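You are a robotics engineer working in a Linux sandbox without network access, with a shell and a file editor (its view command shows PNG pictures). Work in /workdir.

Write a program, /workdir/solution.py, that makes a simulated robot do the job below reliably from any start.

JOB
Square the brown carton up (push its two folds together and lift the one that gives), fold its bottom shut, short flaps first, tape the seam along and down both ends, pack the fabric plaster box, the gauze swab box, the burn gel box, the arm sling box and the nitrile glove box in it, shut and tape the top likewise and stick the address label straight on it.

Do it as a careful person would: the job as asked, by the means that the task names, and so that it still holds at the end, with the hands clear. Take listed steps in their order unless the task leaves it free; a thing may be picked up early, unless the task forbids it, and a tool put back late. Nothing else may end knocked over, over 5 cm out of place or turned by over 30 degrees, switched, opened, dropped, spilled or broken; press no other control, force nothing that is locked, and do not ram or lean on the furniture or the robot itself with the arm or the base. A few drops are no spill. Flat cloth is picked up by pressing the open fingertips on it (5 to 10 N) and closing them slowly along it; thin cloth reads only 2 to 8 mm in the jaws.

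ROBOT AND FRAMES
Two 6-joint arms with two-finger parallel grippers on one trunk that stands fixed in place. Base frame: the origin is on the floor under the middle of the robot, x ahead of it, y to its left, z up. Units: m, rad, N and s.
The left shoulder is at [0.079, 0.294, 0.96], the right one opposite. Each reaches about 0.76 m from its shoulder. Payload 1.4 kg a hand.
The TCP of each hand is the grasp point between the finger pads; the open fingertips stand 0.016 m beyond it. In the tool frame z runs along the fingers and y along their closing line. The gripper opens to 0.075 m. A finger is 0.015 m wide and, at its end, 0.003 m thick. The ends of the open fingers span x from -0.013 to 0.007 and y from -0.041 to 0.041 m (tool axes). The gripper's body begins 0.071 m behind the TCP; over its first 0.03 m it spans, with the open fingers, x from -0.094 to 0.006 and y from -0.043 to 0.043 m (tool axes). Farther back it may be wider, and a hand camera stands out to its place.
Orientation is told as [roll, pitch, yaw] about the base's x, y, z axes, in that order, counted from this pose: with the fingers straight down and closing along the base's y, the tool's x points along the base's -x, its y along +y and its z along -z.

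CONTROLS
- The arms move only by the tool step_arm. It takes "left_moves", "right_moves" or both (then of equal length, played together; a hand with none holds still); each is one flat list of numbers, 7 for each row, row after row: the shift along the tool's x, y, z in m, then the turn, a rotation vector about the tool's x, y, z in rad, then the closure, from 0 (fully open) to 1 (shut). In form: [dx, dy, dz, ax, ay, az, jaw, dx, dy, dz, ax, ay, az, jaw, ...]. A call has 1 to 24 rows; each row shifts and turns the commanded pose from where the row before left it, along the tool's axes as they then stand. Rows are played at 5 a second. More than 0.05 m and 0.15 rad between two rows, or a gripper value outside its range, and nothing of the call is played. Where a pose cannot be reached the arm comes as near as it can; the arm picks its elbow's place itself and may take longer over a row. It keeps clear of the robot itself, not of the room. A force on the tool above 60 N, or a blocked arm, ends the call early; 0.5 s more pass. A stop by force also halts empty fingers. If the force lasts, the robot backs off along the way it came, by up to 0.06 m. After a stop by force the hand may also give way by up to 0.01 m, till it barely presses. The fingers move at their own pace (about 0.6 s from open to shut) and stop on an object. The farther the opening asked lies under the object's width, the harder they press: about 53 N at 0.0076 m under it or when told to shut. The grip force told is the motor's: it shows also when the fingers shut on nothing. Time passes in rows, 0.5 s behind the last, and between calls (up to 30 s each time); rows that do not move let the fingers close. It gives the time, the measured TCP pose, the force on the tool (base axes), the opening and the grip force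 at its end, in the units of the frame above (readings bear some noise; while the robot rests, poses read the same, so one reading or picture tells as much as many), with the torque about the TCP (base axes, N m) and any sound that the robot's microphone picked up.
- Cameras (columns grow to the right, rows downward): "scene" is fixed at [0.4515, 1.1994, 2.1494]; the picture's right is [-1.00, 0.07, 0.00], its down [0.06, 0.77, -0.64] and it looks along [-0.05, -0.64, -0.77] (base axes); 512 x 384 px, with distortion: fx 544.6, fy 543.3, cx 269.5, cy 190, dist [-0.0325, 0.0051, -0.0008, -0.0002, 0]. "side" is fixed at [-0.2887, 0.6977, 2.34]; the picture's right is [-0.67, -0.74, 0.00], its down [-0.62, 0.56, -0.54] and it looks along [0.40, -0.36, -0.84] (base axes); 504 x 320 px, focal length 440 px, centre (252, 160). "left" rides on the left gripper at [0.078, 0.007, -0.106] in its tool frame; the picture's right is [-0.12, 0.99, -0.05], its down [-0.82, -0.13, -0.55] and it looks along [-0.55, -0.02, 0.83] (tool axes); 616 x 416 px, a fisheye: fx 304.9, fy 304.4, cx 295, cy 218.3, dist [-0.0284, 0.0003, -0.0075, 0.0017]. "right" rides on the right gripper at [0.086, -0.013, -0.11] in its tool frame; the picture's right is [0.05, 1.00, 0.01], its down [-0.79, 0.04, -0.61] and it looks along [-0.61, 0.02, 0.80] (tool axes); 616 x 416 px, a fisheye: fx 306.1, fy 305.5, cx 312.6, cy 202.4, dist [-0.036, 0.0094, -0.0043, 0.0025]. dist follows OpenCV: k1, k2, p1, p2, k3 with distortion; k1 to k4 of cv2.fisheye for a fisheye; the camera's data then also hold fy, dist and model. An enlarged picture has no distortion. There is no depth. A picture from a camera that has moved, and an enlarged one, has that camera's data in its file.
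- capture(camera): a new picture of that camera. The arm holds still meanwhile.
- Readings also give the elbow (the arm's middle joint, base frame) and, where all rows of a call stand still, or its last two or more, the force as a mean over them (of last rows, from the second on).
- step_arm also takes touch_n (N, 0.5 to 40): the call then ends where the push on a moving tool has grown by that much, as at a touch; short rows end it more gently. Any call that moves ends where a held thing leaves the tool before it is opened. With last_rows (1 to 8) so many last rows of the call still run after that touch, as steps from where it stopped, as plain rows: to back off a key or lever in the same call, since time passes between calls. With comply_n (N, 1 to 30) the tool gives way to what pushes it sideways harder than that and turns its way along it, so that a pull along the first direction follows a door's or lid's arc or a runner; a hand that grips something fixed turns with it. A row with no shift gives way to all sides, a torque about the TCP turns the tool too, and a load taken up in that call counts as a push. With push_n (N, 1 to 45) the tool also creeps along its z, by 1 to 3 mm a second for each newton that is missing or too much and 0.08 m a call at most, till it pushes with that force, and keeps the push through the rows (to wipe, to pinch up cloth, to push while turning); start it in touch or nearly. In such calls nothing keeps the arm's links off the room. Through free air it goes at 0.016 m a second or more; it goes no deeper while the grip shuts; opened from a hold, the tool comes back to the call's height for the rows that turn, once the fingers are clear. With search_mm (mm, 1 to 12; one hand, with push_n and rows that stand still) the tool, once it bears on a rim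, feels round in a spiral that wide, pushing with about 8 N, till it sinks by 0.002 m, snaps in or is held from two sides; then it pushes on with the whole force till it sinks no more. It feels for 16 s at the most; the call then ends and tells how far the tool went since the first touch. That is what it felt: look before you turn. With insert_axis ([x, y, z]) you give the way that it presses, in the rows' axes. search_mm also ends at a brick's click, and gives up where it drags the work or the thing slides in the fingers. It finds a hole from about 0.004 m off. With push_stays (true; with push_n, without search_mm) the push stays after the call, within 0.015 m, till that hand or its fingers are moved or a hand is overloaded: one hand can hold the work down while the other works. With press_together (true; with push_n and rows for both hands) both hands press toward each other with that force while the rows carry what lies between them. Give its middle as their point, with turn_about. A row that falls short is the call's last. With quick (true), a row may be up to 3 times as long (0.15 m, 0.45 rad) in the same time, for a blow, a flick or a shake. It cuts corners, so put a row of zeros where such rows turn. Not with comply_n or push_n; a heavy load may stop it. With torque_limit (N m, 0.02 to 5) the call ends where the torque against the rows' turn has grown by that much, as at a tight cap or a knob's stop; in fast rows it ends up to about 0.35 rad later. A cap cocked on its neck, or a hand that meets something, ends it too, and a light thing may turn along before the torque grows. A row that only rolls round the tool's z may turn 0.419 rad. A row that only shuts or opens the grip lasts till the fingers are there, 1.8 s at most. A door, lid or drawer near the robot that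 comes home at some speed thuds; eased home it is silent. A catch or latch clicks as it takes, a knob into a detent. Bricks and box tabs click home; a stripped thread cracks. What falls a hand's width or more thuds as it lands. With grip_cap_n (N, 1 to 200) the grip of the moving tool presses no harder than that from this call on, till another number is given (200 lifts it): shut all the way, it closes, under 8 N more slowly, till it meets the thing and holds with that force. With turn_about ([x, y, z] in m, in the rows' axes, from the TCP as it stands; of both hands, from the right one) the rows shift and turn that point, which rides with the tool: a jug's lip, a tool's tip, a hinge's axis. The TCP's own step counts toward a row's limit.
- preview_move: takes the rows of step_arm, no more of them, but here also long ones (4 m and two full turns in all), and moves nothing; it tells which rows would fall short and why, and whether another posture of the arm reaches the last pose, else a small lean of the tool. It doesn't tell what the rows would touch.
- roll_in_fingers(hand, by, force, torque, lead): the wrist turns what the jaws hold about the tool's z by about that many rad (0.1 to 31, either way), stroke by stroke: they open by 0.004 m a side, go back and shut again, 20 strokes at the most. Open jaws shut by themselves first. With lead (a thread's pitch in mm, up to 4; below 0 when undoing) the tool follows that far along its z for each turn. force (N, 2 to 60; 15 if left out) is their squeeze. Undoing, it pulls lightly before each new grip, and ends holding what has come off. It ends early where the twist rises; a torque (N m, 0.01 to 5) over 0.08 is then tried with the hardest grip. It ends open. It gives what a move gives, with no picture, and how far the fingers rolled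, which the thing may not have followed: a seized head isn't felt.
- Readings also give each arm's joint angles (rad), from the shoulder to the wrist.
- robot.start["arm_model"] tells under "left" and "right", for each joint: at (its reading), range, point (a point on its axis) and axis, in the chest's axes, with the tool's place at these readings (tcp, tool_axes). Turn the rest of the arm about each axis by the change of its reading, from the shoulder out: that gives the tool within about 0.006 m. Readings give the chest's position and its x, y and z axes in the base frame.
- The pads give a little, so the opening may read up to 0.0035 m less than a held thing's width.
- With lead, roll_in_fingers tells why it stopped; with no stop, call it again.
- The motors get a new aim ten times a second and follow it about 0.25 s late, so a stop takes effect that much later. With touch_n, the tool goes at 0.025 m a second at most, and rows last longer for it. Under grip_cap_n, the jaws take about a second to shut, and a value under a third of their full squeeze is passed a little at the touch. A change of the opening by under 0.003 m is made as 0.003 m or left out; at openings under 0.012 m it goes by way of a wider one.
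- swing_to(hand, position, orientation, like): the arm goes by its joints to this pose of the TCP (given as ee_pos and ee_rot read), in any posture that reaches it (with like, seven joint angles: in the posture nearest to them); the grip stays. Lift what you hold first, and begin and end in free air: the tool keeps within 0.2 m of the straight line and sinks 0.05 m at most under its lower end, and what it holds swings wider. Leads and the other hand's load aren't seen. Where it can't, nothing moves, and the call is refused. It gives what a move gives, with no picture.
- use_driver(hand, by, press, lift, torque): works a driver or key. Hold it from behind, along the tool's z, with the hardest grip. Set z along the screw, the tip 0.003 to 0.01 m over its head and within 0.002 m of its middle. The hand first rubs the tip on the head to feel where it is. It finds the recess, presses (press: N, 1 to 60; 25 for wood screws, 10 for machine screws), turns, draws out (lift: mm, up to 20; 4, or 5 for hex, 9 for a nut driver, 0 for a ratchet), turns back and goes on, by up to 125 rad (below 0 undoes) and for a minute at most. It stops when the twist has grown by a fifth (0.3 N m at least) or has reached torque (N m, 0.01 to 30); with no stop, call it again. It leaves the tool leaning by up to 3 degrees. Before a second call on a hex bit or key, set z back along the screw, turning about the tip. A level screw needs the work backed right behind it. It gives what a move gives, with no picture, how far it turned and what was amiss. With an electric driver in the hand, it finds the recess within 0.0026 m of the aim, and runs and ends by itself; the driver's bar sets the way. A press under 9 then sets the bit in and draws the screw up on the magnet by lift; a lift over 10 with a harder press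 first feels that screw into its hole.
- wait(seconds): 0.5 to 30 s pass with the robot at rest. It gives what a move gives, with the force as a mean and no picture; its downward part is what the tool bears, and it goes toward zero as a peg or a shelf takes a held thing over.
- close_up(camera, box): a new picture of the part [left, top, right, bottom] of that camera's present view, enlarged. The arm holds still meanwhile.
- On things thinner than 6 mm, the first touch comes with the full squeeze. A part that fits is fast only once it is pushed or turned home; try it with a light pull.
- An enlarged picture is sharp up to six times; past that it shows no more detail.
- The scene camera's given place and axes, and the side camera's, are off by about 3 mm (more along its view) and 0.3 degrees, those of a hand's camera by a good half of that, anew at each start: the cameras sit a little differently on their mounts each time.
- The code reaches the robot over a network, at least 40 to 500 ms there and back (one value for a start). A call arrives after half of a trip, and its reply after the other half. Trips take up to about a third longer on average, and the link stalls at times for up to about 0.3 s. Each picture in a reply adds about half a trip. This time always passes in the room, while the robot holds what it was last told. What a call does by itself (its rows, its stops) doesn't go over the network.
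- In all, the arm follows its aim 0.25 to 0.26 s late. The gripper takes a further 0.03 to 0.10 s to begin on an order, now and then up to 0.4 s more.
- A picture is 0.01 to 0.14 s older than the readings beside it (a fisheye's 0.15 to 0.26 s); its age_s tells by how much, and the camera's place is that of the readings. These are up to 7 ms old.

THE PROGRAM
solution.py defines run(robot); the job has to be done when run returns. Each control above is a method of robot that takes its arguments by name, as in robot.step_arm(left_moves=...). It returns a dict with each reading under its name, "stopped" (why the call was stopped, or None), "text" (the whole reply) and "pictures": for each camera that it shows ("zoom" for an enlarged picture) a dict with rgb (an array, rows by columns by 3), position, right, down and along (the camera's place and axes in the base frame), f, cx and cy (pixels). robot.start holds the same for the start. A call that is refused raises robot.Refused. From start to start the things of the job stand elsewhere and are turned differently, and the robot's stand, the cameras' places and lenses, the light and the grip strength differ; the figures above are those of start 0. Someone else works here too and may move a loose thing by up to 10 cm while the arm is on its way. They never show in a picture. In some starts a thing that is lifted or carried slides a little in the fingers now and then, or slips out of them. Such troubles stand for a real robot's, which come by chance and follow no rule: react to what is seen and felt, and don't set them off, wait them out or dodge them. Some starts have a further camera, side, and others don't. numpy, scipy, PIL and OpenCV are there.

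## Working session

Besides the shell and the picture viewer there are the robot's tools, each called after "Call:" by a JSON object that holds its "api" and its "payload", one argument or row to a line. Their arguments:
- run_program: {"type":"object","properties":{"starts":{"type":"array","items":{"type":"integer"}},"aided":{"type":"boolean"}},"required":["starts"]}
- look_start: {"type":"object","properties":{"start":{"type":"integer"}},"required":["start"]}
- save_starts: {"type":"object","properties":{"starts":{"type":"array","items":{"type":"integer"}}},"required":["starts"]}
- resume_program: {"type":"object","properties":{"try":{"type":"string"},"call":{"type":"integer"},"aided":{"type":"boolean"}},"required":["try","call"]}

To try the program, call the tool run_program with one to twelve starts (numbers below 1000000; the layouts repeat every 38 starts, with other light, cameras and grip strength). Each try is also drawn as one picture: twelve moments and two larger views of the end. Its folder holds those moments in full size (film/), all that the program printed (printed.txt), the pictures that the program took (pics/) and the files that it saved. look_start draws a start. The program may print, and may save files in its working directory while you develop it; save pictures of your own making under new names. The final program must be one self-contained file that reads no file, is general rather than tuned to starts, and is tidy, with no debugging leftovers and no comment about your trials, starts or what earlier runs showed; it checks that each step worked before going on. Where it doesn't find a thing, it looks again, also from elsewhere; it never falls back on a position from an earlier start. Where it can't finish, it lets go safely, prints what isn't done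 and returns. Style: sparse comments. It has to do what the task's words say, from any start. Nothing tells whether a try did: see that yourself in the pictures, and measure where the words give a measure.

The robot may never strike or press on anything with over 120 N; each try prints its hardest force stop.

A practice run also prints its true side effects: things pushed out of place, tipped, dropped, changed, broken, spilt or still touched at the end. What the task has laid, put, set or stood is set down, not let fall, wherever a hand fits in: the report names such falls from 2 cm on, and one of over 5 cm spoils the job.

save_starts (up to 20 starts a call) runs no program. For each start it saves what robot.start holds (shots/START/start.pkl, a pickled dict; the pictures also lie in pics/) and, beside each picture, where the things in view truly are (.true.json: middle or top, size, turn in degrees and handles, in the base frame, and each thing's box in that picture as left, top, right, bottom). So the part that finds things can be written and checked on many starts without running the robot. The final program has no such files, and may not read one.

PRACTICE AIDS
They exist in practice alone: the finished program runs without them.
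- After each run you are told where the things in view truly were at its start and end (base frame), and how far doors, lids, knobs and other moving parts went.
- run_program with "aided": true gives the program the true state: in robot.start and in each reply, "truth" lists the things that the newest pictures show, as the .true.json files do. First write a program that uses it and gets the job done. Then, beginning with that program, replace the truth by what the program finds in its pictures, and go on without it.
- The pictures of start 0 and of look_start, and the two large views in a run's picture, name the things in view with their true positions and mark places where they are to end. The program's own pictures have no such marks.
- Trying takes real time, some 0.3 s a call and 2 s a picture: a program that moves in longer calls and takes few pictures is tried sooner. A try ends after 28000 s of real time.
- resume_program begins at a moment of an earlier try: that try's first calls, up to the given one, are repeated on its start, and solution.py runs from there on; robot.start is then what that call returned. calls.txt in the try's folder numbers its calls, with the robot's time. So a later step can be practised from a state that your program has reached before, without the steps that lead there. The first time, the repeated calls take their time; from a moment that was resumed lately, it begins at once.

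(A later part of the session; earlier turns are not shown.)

```bash
cd /workdir; tail -40 /tmp/mem.txt | head -60; pgrep -af "free -m|sleep 60" ; wc -l src/*
```

```text
Mem:            3984        1656        2369          13         164        2328
Mem:            3984        1603        2249          13         356        2381
Mem:            3984        1664        2020          13         525        2320
Mem:            3984        1659        2032          13         518        2325
Mem:            3984        1376        2264          13         570        2608
Mem:            3984        1393        2235          13         582        2591
Mem:            3984        1410        2332          13         467        2574
Mem:            3984        1405        2317          13         487        2578
Mem:            3984        1418        2315          13         476        2566
Mem:            3984        1245        2441          13         523        2739
Mem:            3984        1193        2523          13         493        2790
Mem:            3984         990        2758          13         461        2994
Mem:            3984        1022        2704          13         483        2961
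Mem:            3984        1071        2710          13         427        2912
Mem:            3984        1075        2677          13         457        2909
Mem:            3984        1073        2721          13         416        2911
Mem:            3984        1073        2678          13         458        2911
Mem:            3984        1077        2697          13         435        2906
Mem:            3984        1076        2786          13         347        2908
Mem:            3984        1085        2776          13         347        2899
Mem:            3984         837        2951          13         421        3146
Mem:            3984         839        2960          13         410        3145
Mem:            3984         826        3018          13         365        3158
Mem:            3984         827        3033          13         350        3157
Mem:            3984         580        3270          13         360        3404
Mem:            3984         575        3283          13         351        3409
Mem:            3984         577        3288          13         344        3407
Mem:            3984         565        3332          13         311        3419
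Mem:            3984         567        3349          13         293        3417
Mem:            3984         570        3344          13         294        3413
Mem:            3984         571        3343          13         295        3412
Mem:            3984         568        3358          13         283        3415
Mem:            3984         575        3369          13         265        3409
Mem:            3984         351        3550          13         308        3633
Mem:            3984         367        2193          13        1658        3617
Mem:            3984         353        2881          13         980        3631
Mem:            3984         346        3144          13         724        3638
Mem:            3984         344        3492          13         378        3640
Mem:            3984         330        3654          13         229        3653
Mem:            3984         317        3701          13         179        3666
12293 sleep 60
   243 src/00_base.py
   109 src/10_space.py
   284 src/20_rig.py
   133 src/30_calib.py
   123 src/35_fit.py
   190 src/40_plan.py
    55 src/42_survey.py
   179 src/45_things.py
   192 src/47_bench.py
   162 src/50_handling.py
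   112 src/55_square.py
   214 src/60_carton.py
   145 src/65_flaps.py
   180 src/70_tape.py
    40 src/75_pack.py
    86 src/80_label.py
   133 src/85_layout.py
    56 src/90_run.py
  2636 total
```

```bash
cd /workdir; cat src/70_tape.py
```

```text
# ---------------------------------------------------------------- taping

TAB, STRADDLE = 0.05, 0.05
ASIDE = vec(1.2, 0.6, 1.2, 1.1, 0, 0)
FIRST_SLANT, LAST_SLANT, CUT_SLANT = rad(-6), rad(54), rad(30)


def gun_at(mouth, along, up, slant):
    """The gun's pose for a place of its roller."""
    return pose(mouth.place(along, 0, up), aim(-mouth.out, dipped(-mouth.along, FLAT - slant))) @ pose(-ROLLER)


def on_face(face, place, lift=0.0):
    """The roller's place and the gun's slant on one of the three faces, so far along the tape from the middle of the top."""
    lift += ROLLER_RADIUS
    along, up = ((-HALF - lift, place + HALF), (place, lift), (HALF + lift, HALF - place))[face]
    return along, up, np.interp(place, (-0.07, 0.09), (FIRST_SLANT, LAST_SLANT))


def gun_stations(mouth):
    """Poses of the gun along its run: three while the left hand holds the flaps, then one, then three while it braces the carton."""
    return np.array([gun_at(mouth, *station) for station in (
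        on_face(0, -HALF - TAB, 0.04), on_face(1, 0.012 - HALF), on_face(1, -0.04), (HALF + 0.008, 0.016, LAST_SLANT),
        on_face(2, HALF + 0.01, 0.004), on_face(2, HALF + TAB), (HALF + 0.016, -TAB, CUT_SLANT + 0.07))])


def with_gun(rig, stations, hold):
    return [Cluster(np.vstack([rig.right.obstacle(T @ hold, GUN.size[1]).balls, placed(T, GUN.balls())])) for T in stations]


def taping_costs(rig, mouth, room):
    costs = grasp_costs(rig, GUN, gun_stations(mouth), room + [rig.left.obstacle(rig.left.tool(ASIDE))], GUN.size[1]).max(axis=0)
    holds = GUN.holds()[0]
    costs[0] = costs[:, (holds[:, 0, 0] < 0.9) | (holds[:, 0, 2] < -0.2)] = 1e4
    return costs


def flap_holding_axes(mouth):
    return aim(dipped(-mouth.along, 1.05), mouth.along)


def bracing_pose(rig, mouth, hold, room):
    """Where the left hand can pin the carton down with both fingertips, beside the gun."""
    spots = np.array(list(product((0, 0.03, 0.055, 0.08), (0.03, 0.04, 0.05))))
    axes = (turn(Z, np.arange(40) * np.pi / 20)[:, None] @ DOWN @ turn(Y, rad(vec(-39, -30, -20, 0, 20, 30, 38)))).reshape(-1, 3, 3)
    T = np.vstack([touching(mouth.place(*spot, 0.002), axes) for spot in spots])
    obstacles = room + TRUNK + with_gun(rig, gun_stations(mouth)[4:], hold) + mouth.carton.blocks(*mouth.flaps())
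    out = np.repeat(spots[:, 1], len(axes))
    cost = unease(rig.left, T, obstacles, STRADDLE, 0.025) + 20 * (out - 0.03) + 100 * (out + STRADDLE / 2 * np.abs(T[:, :3, 1] @ mouth.out) > 0.071)
    return feasible(T[cost.argmin()], cost.min(), "hold the carton"), cost.min()


def check_taping(rig, mouth, room):
    costs = taping_costs(rig, mouth, room)[1]
    hold = feasible(GUN.holds()[0][costs.argmin()], costs.min(), "tape the carton")
    holding = touching(mouth.place(0.04), flap_holding_axes(mouth))
    feasible(None, unease(rig.left, holding[None], room + with_gun(rig, gun_stations(mouth)[:3], hold), 0.05)[0], "hold the flaps")
    feasible(None, 30 * bracing_pose(rig, mouth, hold, room)[1], "hold the carton with ease")


class Strip:
    """A run of the tape gun over a carton's seam: up the right end, along the top and down the left end."""

    def __init__(self, rig, mouth):
        self.rig, self.hand, self.mouth = rig, rig.right, mouth
        self.roller = at(inv(self.hand.hold), ROLLER)
        self.normals = (-mouth.along, Z, mouth.along)
        self.off, self.extra = np.zeros(3), np.zeros(3)

    def aim(self, along, up, slant, push=0.0):
        return Aim(shifted(gun_at(self.mouth, along, up, slant), self.off) @ self.hand.hold, 0, self.extra + push, self.roller)

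    def on(self, face, place, force=0.0, lift=0.0):
        return self.aim(*on_face(face, place, lift), -force * self.normals[face])

    def go(self, *aims, speed=0.03):
        """Where the left hand bears on the carton, it takes up the roller's sideways push."""
        ways, left = {self.hand: aims}, self.rig.left
        if left.goal.push.any():
            ways[left] = [replace(left.goal, push=left.goal.push - (goal.push - self.hand.goal.push) * (0.8, 0.8, 0)) for goal in aims]
        self.rig.move(ways, speed, 0.3)

    def hover(self, *aims):
        self.extra = np.zeros(3)
        self.go(*[replace(goal, push=self.extra) for goal in (self.hand.goal, *aims)], speed=0.04)
        self.rig.settle(self.hand, 0.002, self.roller)

    def press(self, face, place, force):
        """Roll to a place; tells whether tape came off the roll."""
        normal = self.normals[face]
        self.go(self.on(face, place, force))
        lacking = self.hand.lacking()
        self.extra = self.extra + 0.5 * (lacking - normal * (lacking @ normal))
        self.extra *= 2.5 / max(norm(self.extra), 2.5)
        self.off = self.off - 0.7 * normal * (self.hand.miss @ normal)
        if norm(self.off) > 0.03:
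            raise Failed("the carton gives way to the roller")
        return self.rig.hears("rip")

    def roll(self, face, start, end, force):
        """Lay tape along a face; where it stops coming off the roll, go back and press harder."""
        place, laid, tries = start, start - 0.005, 0
        while tries < 4:
            if self.press(face, place, force + (0.7, 1.2, 0.7)[face] * tries):
                laid = place
            if place - laid > (0.016 if place == end else 0.028):
                tries += 1
                place = max(laid, start - 0.003 * tries)
            elif place == end:
                return True
            else:
                place = min(end, place + (0.006 if end - place < 0.04 else 0.009))
        return False

    def cut(self):
        """Tip the gun on to its blade with a light touch, so that the roller lays no more, and press till the tape parts."""
        steps = [(slant, 1.5) for slant in np.linspace(LAST_SLANT, CUT_SLANT, 4)] + [(CUT_SLANT - 0.03 * k, 3 + 0.8 * k) for k in range(7)]
        for slant, force in steps:
            self.go(self.aim(HALF + ROLLER_RADIUS, -TAB, slant, -force * self.mouth.along))
            parted = self.rig.hears("snap")
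            if parted:
                break
        self.hover(self.aim(HALF + 0.03, -0.045, slant), self.aim(HALF + 0.035, -0.03, rad(45)))
        return parted


def hold_long_flaps(rig, bench):
    """Bring both long flaps down between the left hand's fingertips, and keep them there."""
    mouth, left = Mouth(bench.carton), rig.left
    aims = []
    for share in (*np.linspace(0, 1, 7), 1):
        near, far = (at(mouth.carton.flap(*flap, share * FLAT + (1 - share) * mouth.carton.folds[flap])[0], (0, CARD / 2, 0.053))
                     for flap in mouth.flaps(mouth.near, mouth.far))
        axes = turn(mouth.along, np.arcsin(unit(near - far)[2])) @ flap_holding_axes(mouth)
        aims.append(Aim(touching((near + far) / 2 + 0.04 * mouth.along, axes), min(OPEN_WIDTH, norm(far - near)), -(1.5 + 14.5 * share) * Z))
    reach(rig, left, shifted(aims[0].T, 0.026 * Z), bench.room(), OPEN_WIDTH, way=Z)
    bench.confirm(mouth.carton)
    rig.lead({left: aims}, 4, True)
    shut = mouth.folded(FLAT, FLAT, FLAT)
    return Mouth(bench.note(bench.glance(shut, spread=mouth.doubt(0.005, 0.02)) or shut))


def brace(rig, bench):
    T, _ = bracing_pose(rig, Mouth(bench.carton), rig.right.hold, bench.room(Carton))
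    reach(rig, rig.left, shifted(T, 0.008 * Z), bench.room() + [rig.right.obstacle()], STRADDLE)
    rig.lead({rig.left: [Aim(T, None, -force * Z) for force in (3, 12, 22)]}, 3, True)


def let_go_of_top(rig, bench, way):
    rig.go(rig.left, rig.left.goal.T)
    withdraw(rig, rig.left, bench.room() + [rig.right.obstacle()], way=way)
    return passes(travel, rig, rig.left, rig.left.tool(ASIDE), bench.room())


def tape_seam(rig, bench):
    costs = taping_costs(rig, Mouth(bench.carton), bench.room(Carton, GUN))
    fetch(rig, bench, GUN, feasible(costs, costs.min(), "tape the carton"))
    travel(rig, rig.right, gun_stations(Mouth(bench.carton))[0] @ rig.right.hold, bench.room())
    rig.settle(rig.right, 0.002)
    bench.see_held(rig.right)
    mouth = hold_long_flaps(rig, bench)
    strip = Strip(rig, mouth)
    strip.hover(strip.on(0, -HALF - TAB, lift=0.004))
    laid = [strip.roll(0, -HALF - TAB, -HALF - 0.008, 5)]
    strip.hover(strip.aim(-HALF - 0.014, 0.008, FIRST_SLANT), strip.aim(-HALF - 0.006, 0.017, FIRST_SLANT),
                strip.on(1, 0.012 - HALF, lift=0.004))
    laid.append(strip.roll(1, 0.012 - HALF, -0.04, 6))
    feasible(None, 100 * (not let_go_of_top(rig, bench, Z + mouth.along)), "take the left hand off the seam")
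    laid.append(strip.roll(1, -0.04, HALF - 0.011, 7))
    strip.hover(strip.on(1, HALF - 0.011, lift=0.004), strip.aim(HALF + 0.008, 0.016, LAST_SLANT),
                strip.aim(HALF + 0.019, 0.006, LAST_SLANT), strip.on(2, HALF + 0.01, lift=0.006))
    brace(rig, bench)
    laid += [strip.roll(2, HALF + 0.01, HALF + TAB, 5), strip.cut()]
    let_go_of_top(rig, bench, Z + mouth.out)
    withdraw(rig, rig.right, bench.room(), way=Z + 0.3 * mouth.along)
    lay(rig, bench, rig.right, bench.gun.T)
    if not all(laid):
        raise Failed("the tape did not take all along the seam")
```

```bash
cd /workdir; cat src/20_rig.py
```

```text
# ---------------------------------------------------------------- moving

OPEN_WIDTH = 0.075
MOST_ROWS = 24
TIP = vec(0.005, 0, 0.016)


@dataclass
class Aim:
    """A true tool pose, the opening, and the force that a point of the tool is to exert there."""
    T: np.ndarray
    gap: float = None
    push: np.ndarray = field(default_factory=lambda: np.zeros(3))
    point: np.ndarray = field(default_factory=lambda: TIP)


class Hand(Arm):
    """An arm with its calibration, its last order and its last readings."""

    def __init__(self, name, start):
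        model = start["arm_model"][name]
        super().__init__(vec(*model["point"][0][:2], model["point"][1][2]) + start["chest position"])
        self.name, self.side = name, 1 if name == "left" else -1
        self.offset, self.shift, self.flex, self.stiction = np.zeros(6), np.zeros(3), FLEX, STICTION
        self.heading, self.trim = np.zeros(6), np.zeros(6)
        self.carry()
        self.read(start)
        self.order, self.adrift = self.told, False
        self.goal = Aim(self.T, OPEN_WIDTH)
        self.lens = View(name, start["pictures"][name])
        self.mount = inv(self.told) @ self.lens.told

    def read(self, reply):
        angles = Rotation.from_euler("xyz", reply[self.name + "_ee_rot"])
        self.told = pose(reply[self.name + "_ee_pos"] + self.shift, angles.as_matrix() @ DOWN)
        self.q = self.joints(self.told)[0]
        self.gap = reply[self.name + "_gripper_width"]

    def carry(self, thing=None, hold=pose()):
        """Note what the hand holds, and the tool's pose in that thing's frame."""
        self.thing, self.hold = thing, hold
        self.held = placed(inv(hold), thing.balls()) if thing else np.zeros((0, 4))
        self.load = (thing.mass if thing else 0.0, inv(hold)[:3, 3])

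    @property
    def busy(self):
        return bool(self.thing or self.goal.push.any() or self.gap > self.goal.gap + 0.0015)

    @property
    def strain(self):
        """Joint torques from outside, as the joints' lag behind their order shows them."""
        return (self.q - self.joints(self.order)[0] + self.heading * self.stiction) * STIFFNESS

    @property
    def true_q(self):
        return self.q + self.offset + self.flex * (self.own_weight(self.q) + self.strain)

    @property
    def T(self):
        return self.tool(self.true_q)

    def balls(self, q, gap=None):
        shoulder, elbow, pitch, _, _, tcp = self.links(q)
        tool = np.vstack([tool_balls(self.gap if gap is None else gap), self.held])
        return np.concatenate([placed(T, part) for T, part in zip((tcp, shoulder, elbow, pitch), (tool, *LIMBS))], axis=-2)

    def clearance(self, q, obstacles, gap=None, enough=0.05):
        balls = self.balls(q, gap)
        tool, shoulder = balls[:, 2:2 * len(FINGER) + len(PALM):4], inv(self.links(q)[0])
        own = OWN_ARM.distance(tool[..., :3] @ shoulder[:, :3, :3].mT + shoulder[:, None, :3, 3]) - tool[..., 3]
        return np.minimum(clearance(balls, obstacles, enough), own.min(axis=1))

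    def obstacle(self, T=None, gap=None):
        balls = self.balls(self.true_q if T is None else self.joints(T)[0], gap)
        return Cluster(balls[(balls[:, 3] > 0.009) | (np.arange(len(balls)) % 3 == 0)])

    def weight(self, q):
        return self.torques(q, self.load[1], -9.81 * self.load[0] * Z)

    def weigh(self, centre):
        """The mass that hangs at a point of the tool."""
        per_kilo = self.torques(self.q, centre, -9.81 * Z) / (STICTION * STIFFNESS)
        return per_kilo @ (self.strain / (STICTION * STIFFNESS)) / (per_kilo @ per_kilo)

    def levers(self, point):
        return np.column_stack([self.torques(self.q, point, axis) for axis in (X, Y, Z)])

    def felt(self, point=TIP):
        """The force on a point of the tool, without the load's weight."""
        trust = 1 / (STICTION * STIFFNESS)
        return np.linalg.lstsq(self.levers(point) * trust[:, None], (self.strain - self.weight(self.q)) * trust)[0]

    @property
    def miss(self):
        return at(self.goal.T, self.goal.point) - at(self.T, self.goal.point)

    def lacking(self):
        """The force that would take the tool's point to its goal."""
        levers = self.levers(self.goal.point)
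        return np.linalg.solve(levers.T / STIFFNESS @ levers + np.eye(3) / 1500, self.miss)

    def orders(self, aims):
        """Poses to command so that the soft, sticky joints reach the aims."""
        out, last = [], self.joints(self.goal.T)[0]
        for goal in aims:
            q = self.joints(goal.T)[0]
            self.heading = np.clip(self.heading + (q - last) / 0.003, -1, 1)
            outside = self.weight(q) - self.torques(q, goal.point, goal.push)
            motor = q - self.offset - self.flex * (self.own_weight(q) + outside)
            motor += self.heading * self.stiction + self.trim - outside / STIFFNESS
            out.append(self.tool(np.clip(motor, LOW + 0.004, HIGH - 0.004)))
            last = q
        return out

    def row(self, order, gap):
        step = inv(self.order) @ order
        self.order = order
        return [*step[:3, 3], *log(step[:3, :3]), np.clip(1 - gap / OPEN_WIDTH, 0, 1)]


def rows_of(start, aims, counts):
    """Aims for single rows: so many for each leg of the way."""
    out = []
    for goal, count in zip(aims, counts):
        goal = replace(goal, gap=start.gap if goal.gap is None else goal.gap)
        for share in np.arange(1, count + 1) / count:
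            out.append(replace(goal, T=between(start.T, goal.T, share),
                               push=start.push + share * (goal.push - start.push)))
        start = goal
    return out


class Rig:
    """The robot, moved in true coordinates."""

    def __init__(self, robot):
        self.robot, self.heard = robot, ""
        self.left, self.right = self.hands = [Hand(name, robot.start) for name in ("left", "right")]
        self.fixed = {name: View(name, data) for name, data in robot.start["pictures"].items()
                      if name in ("scene", "side")}
        grey = np.vstack([hand.balls(hand.q) for hand in self.hands])
        grey = grey[grey[:, 3] > 0.009, :3]
        for view in (*self.fixed.values(), self.left.lens, self.right.lens):
            if view.sees(grey).sum() > 10:
                view.cast = np.median(view.tones_at(view.pixels(grey[view.sees(grey)])), axis=0) * (0, 1, 1)

    def other(self, hand):
        return self.right if hand is self.left else self.left

    def call(self, name, **arguments):
        reply = getattr(self.robot, name)(**arguments)
        for hand in self.hands:
            if hand.name + "_ee_pos" in reply:
                hand.read(reply)
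        self.heard += " " + str(reply.get("heard", ""))
        return reply

    def hears(self, sound):
        """Whether the sound came since this was last asked."""
        heard, self.heard = self.heard, ""
        return sound in heard

    def move(self, ways, speed=0.15, spin=0.55, rest=0, **options):
        """Move hands along their lists of aims, leg by leg together."""
        ways = {hand: [a if isinstance(a, Aim) else Aim(a) for a in way] for hand, way in ways.items()}
        legs = max(map(len, ways.values()))
        counts = np.ones(legs + rest, int)
        for hand, way in ways.items():
            way += way[-1:] * (len(counts) - len(way))
            for k, (a, b) in enumerate(zip([hand.goal] + way, way)):
                far, angle = apart(a.T, b.T)
                counts[k] = max(counts[k], np.ceil(5 * max(far / speed, angle / spin, norm(b.push - a.push) / 8) - 1e-6))
        rows = {hand: rows_of(hand.goal, way, counts) for hand, way in ways.items()}
        orders = {hand: hand.orders(rows[hand]) for hand in ways}
        steps = []
        for k in range(counts.sum()):
            spans = {hand: (orders[hand][k - 1] if k else hand.order, orders[hand][k]) for hand in ways}
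            parts = int(max(np.max(vec(*apart(*span)) / (0.049, 0.148)) for span in spans.values())) + 1
            steps += [{hand: (between(*spans[hand], (i + 1) / parts), rows[hand][k]) for hand in ways}
                      for i in range(parts)]
        for first in range(0, len(steps), MOST_ROWS):
            batch = steps[first:first + MOST_ROWS]
            before = {hand: (hand.order, hand.goal) for hand in ways}
            gripped = {hand: hand.gap for hand in ways if hand.goal.gap == 0 and hand.gap > 0.001}
            moves = {hand.name + "_moves": [float(x) for step in batch
                                            for x in hand.row(step[hand][0], step[hand][1].gap)] for hand in ways}
            reply = self.call("step_arm", **moves, **options)
            stopped = reply["stopped"]
            for hand in ways:
                hand.goal = batch[-1][hand][1]
                if hand.name + " hand out of reach" in reply["text"]:
                    hand.adrift = True
                    if norm(hand.miss) > 0.012 and not stopped:
                        self._stopped_in([{hand: batch[-1][hand]}])
                        raise Balked("a pose was out of reach")
            if stopped:
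                done = first + self._stopped_in([before] + batch)
                if "held thing" not in stopped or any(hand.gap < 0.6 * gap for hand, gap in gripped.items()):
                    raise Failed("a move was stopped: %s" % stopped)
                return self.move({hand: [step[hand][1] for step in steps[min(done, len(steps) - 1):]] for hand in ways},
                                 speed, spin, **options)

    def _stopped_in(self, steps):
        """Take the measured poses as the commanded ones. Returns the number of the step that was reached."""
        k = np.argmin([sum(np.dot(apart(hand.told, order), (1, 0.1)) + abs(hand.gap - goal.gap) for hand, (order, goal) in step.items())
                       for step in steps])
        for hand, (_, goal) in steps[k].items():
            hand.order, hand.heading, hand.adrift = hand.told, np.zeros(6), True
            hand.goal = Aim(hand.T, goal.gap)
        return k

    def go(self, hand, *aims, **how):
        self.move({hand: aims}, **how)

    def lead(self, ways, most=6.0, sliding=False, speed=0.05):
        """Move against a resistance, leg by leg, making up the force that lacks; when sliding, only across the push."""
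        extra = {hand: np.zeros(3) for hand in ways}
        for aims in zip(*ways.values()):
            for hand, goal in zip(ways, aims):
                extra[hand] -= sliding * unit(goal.push) * (extra[hand] @ unit(goal.push))
                extra[hand] *= most / max(norm(extra[hand]), most)
            self.move({hand: [replace(goal, push=goal.push + extra[hand])] for hand, goal in zip(ways, aims)}, speed)
            for hand in ways:
                extra[hand] += 0.8 * hand.lacking()

    def grip(self, hand, gap, force=200):
        self.go(hand, replace(hand.goal, gap=gap), rest=3 if force == 200 else 7, grip_cap_n=force)
        return hand.gap

    def settle(self, hand, within=0.0015, point=TIP):
        """Take out what is left of the error, in free air."""
        for _ in range(3):
            if norm(at(hand.T, point) - at(hand.goal.T, point)) < within:
                break
            miss = hand.joints(hand.goal.T)[0] - hand.true_q
            short = miss * hand.heading > 0
            hand.trim += np.clip(miss, -0.05, 0.05) * (short | (np.abs(miss) > hand.stiction))
            hand.heading = np.where(~short & (np.abs(miss) > 0.003), 0.6 * np.sign(miss), hand.heading)
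            self.go(hand, hand.goal, rest=1)

    def swing(self, hand, T):
        """Go by the joints; this also makes the commanded pose known again."""
        hand.trim = np.zeros(6)
        goal = Aim(T, hand.goal.gap)
        order = hand.orders([goal])[0]
        angles = Rotation.from_matrix(order[:3, :3] @ DOWN).as_euler("xyz")
        try:
            reply = self.call("swing_to", hand=hand.name, position=(order[:3, 3] - hand.shift).tolist(),
                              orientation=angles.tolist())
        except self.robot.Refused:
            return False
        if reply["stopped"]:
            self._stopped_in([{hand: (order, goal)}])
            return False
        hand.order, hand.goal, hand.adrift = order, goal, False
        return True

    def camera(self, name):
        """The named camera's lens at its present, true pose."""
        for hand in self.hands:
            hand.lens.T = hand.T @ hand.mount
        camera = self.fixed.get(name) or getattr(self, name).lens
        camera.arms = [hand.obstacle() for hand in self.hands]
        return camera

    def look(self, name, points=None):
        """A whole picture, or an enlarged one of the part that holds the points (None if out of view)."""
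        camera = self.camera(name)
        if points is None:
            view = View(name, self.call("capture", camera=name)["pictures"][name])
        else:
            pixels = camera.pixels(points)
            low, high = np.maximum(pixels.min(axis=0) - 3, 0), np.minimum(pixels.max(axis=0) + 3, camera.size)
            if np.any(high - low < 12):
                return None
            try:
                reply = self.call("close_up", camera=name, box=[int(x) for x in (*low, *high)])
            except self.robot.Refused:
                return None
            view = View(name, reply["pictures"]["zoom"])
        view.T, view.cast, view.arms = camera.T, camera.cast, camera.arms
        return view
```

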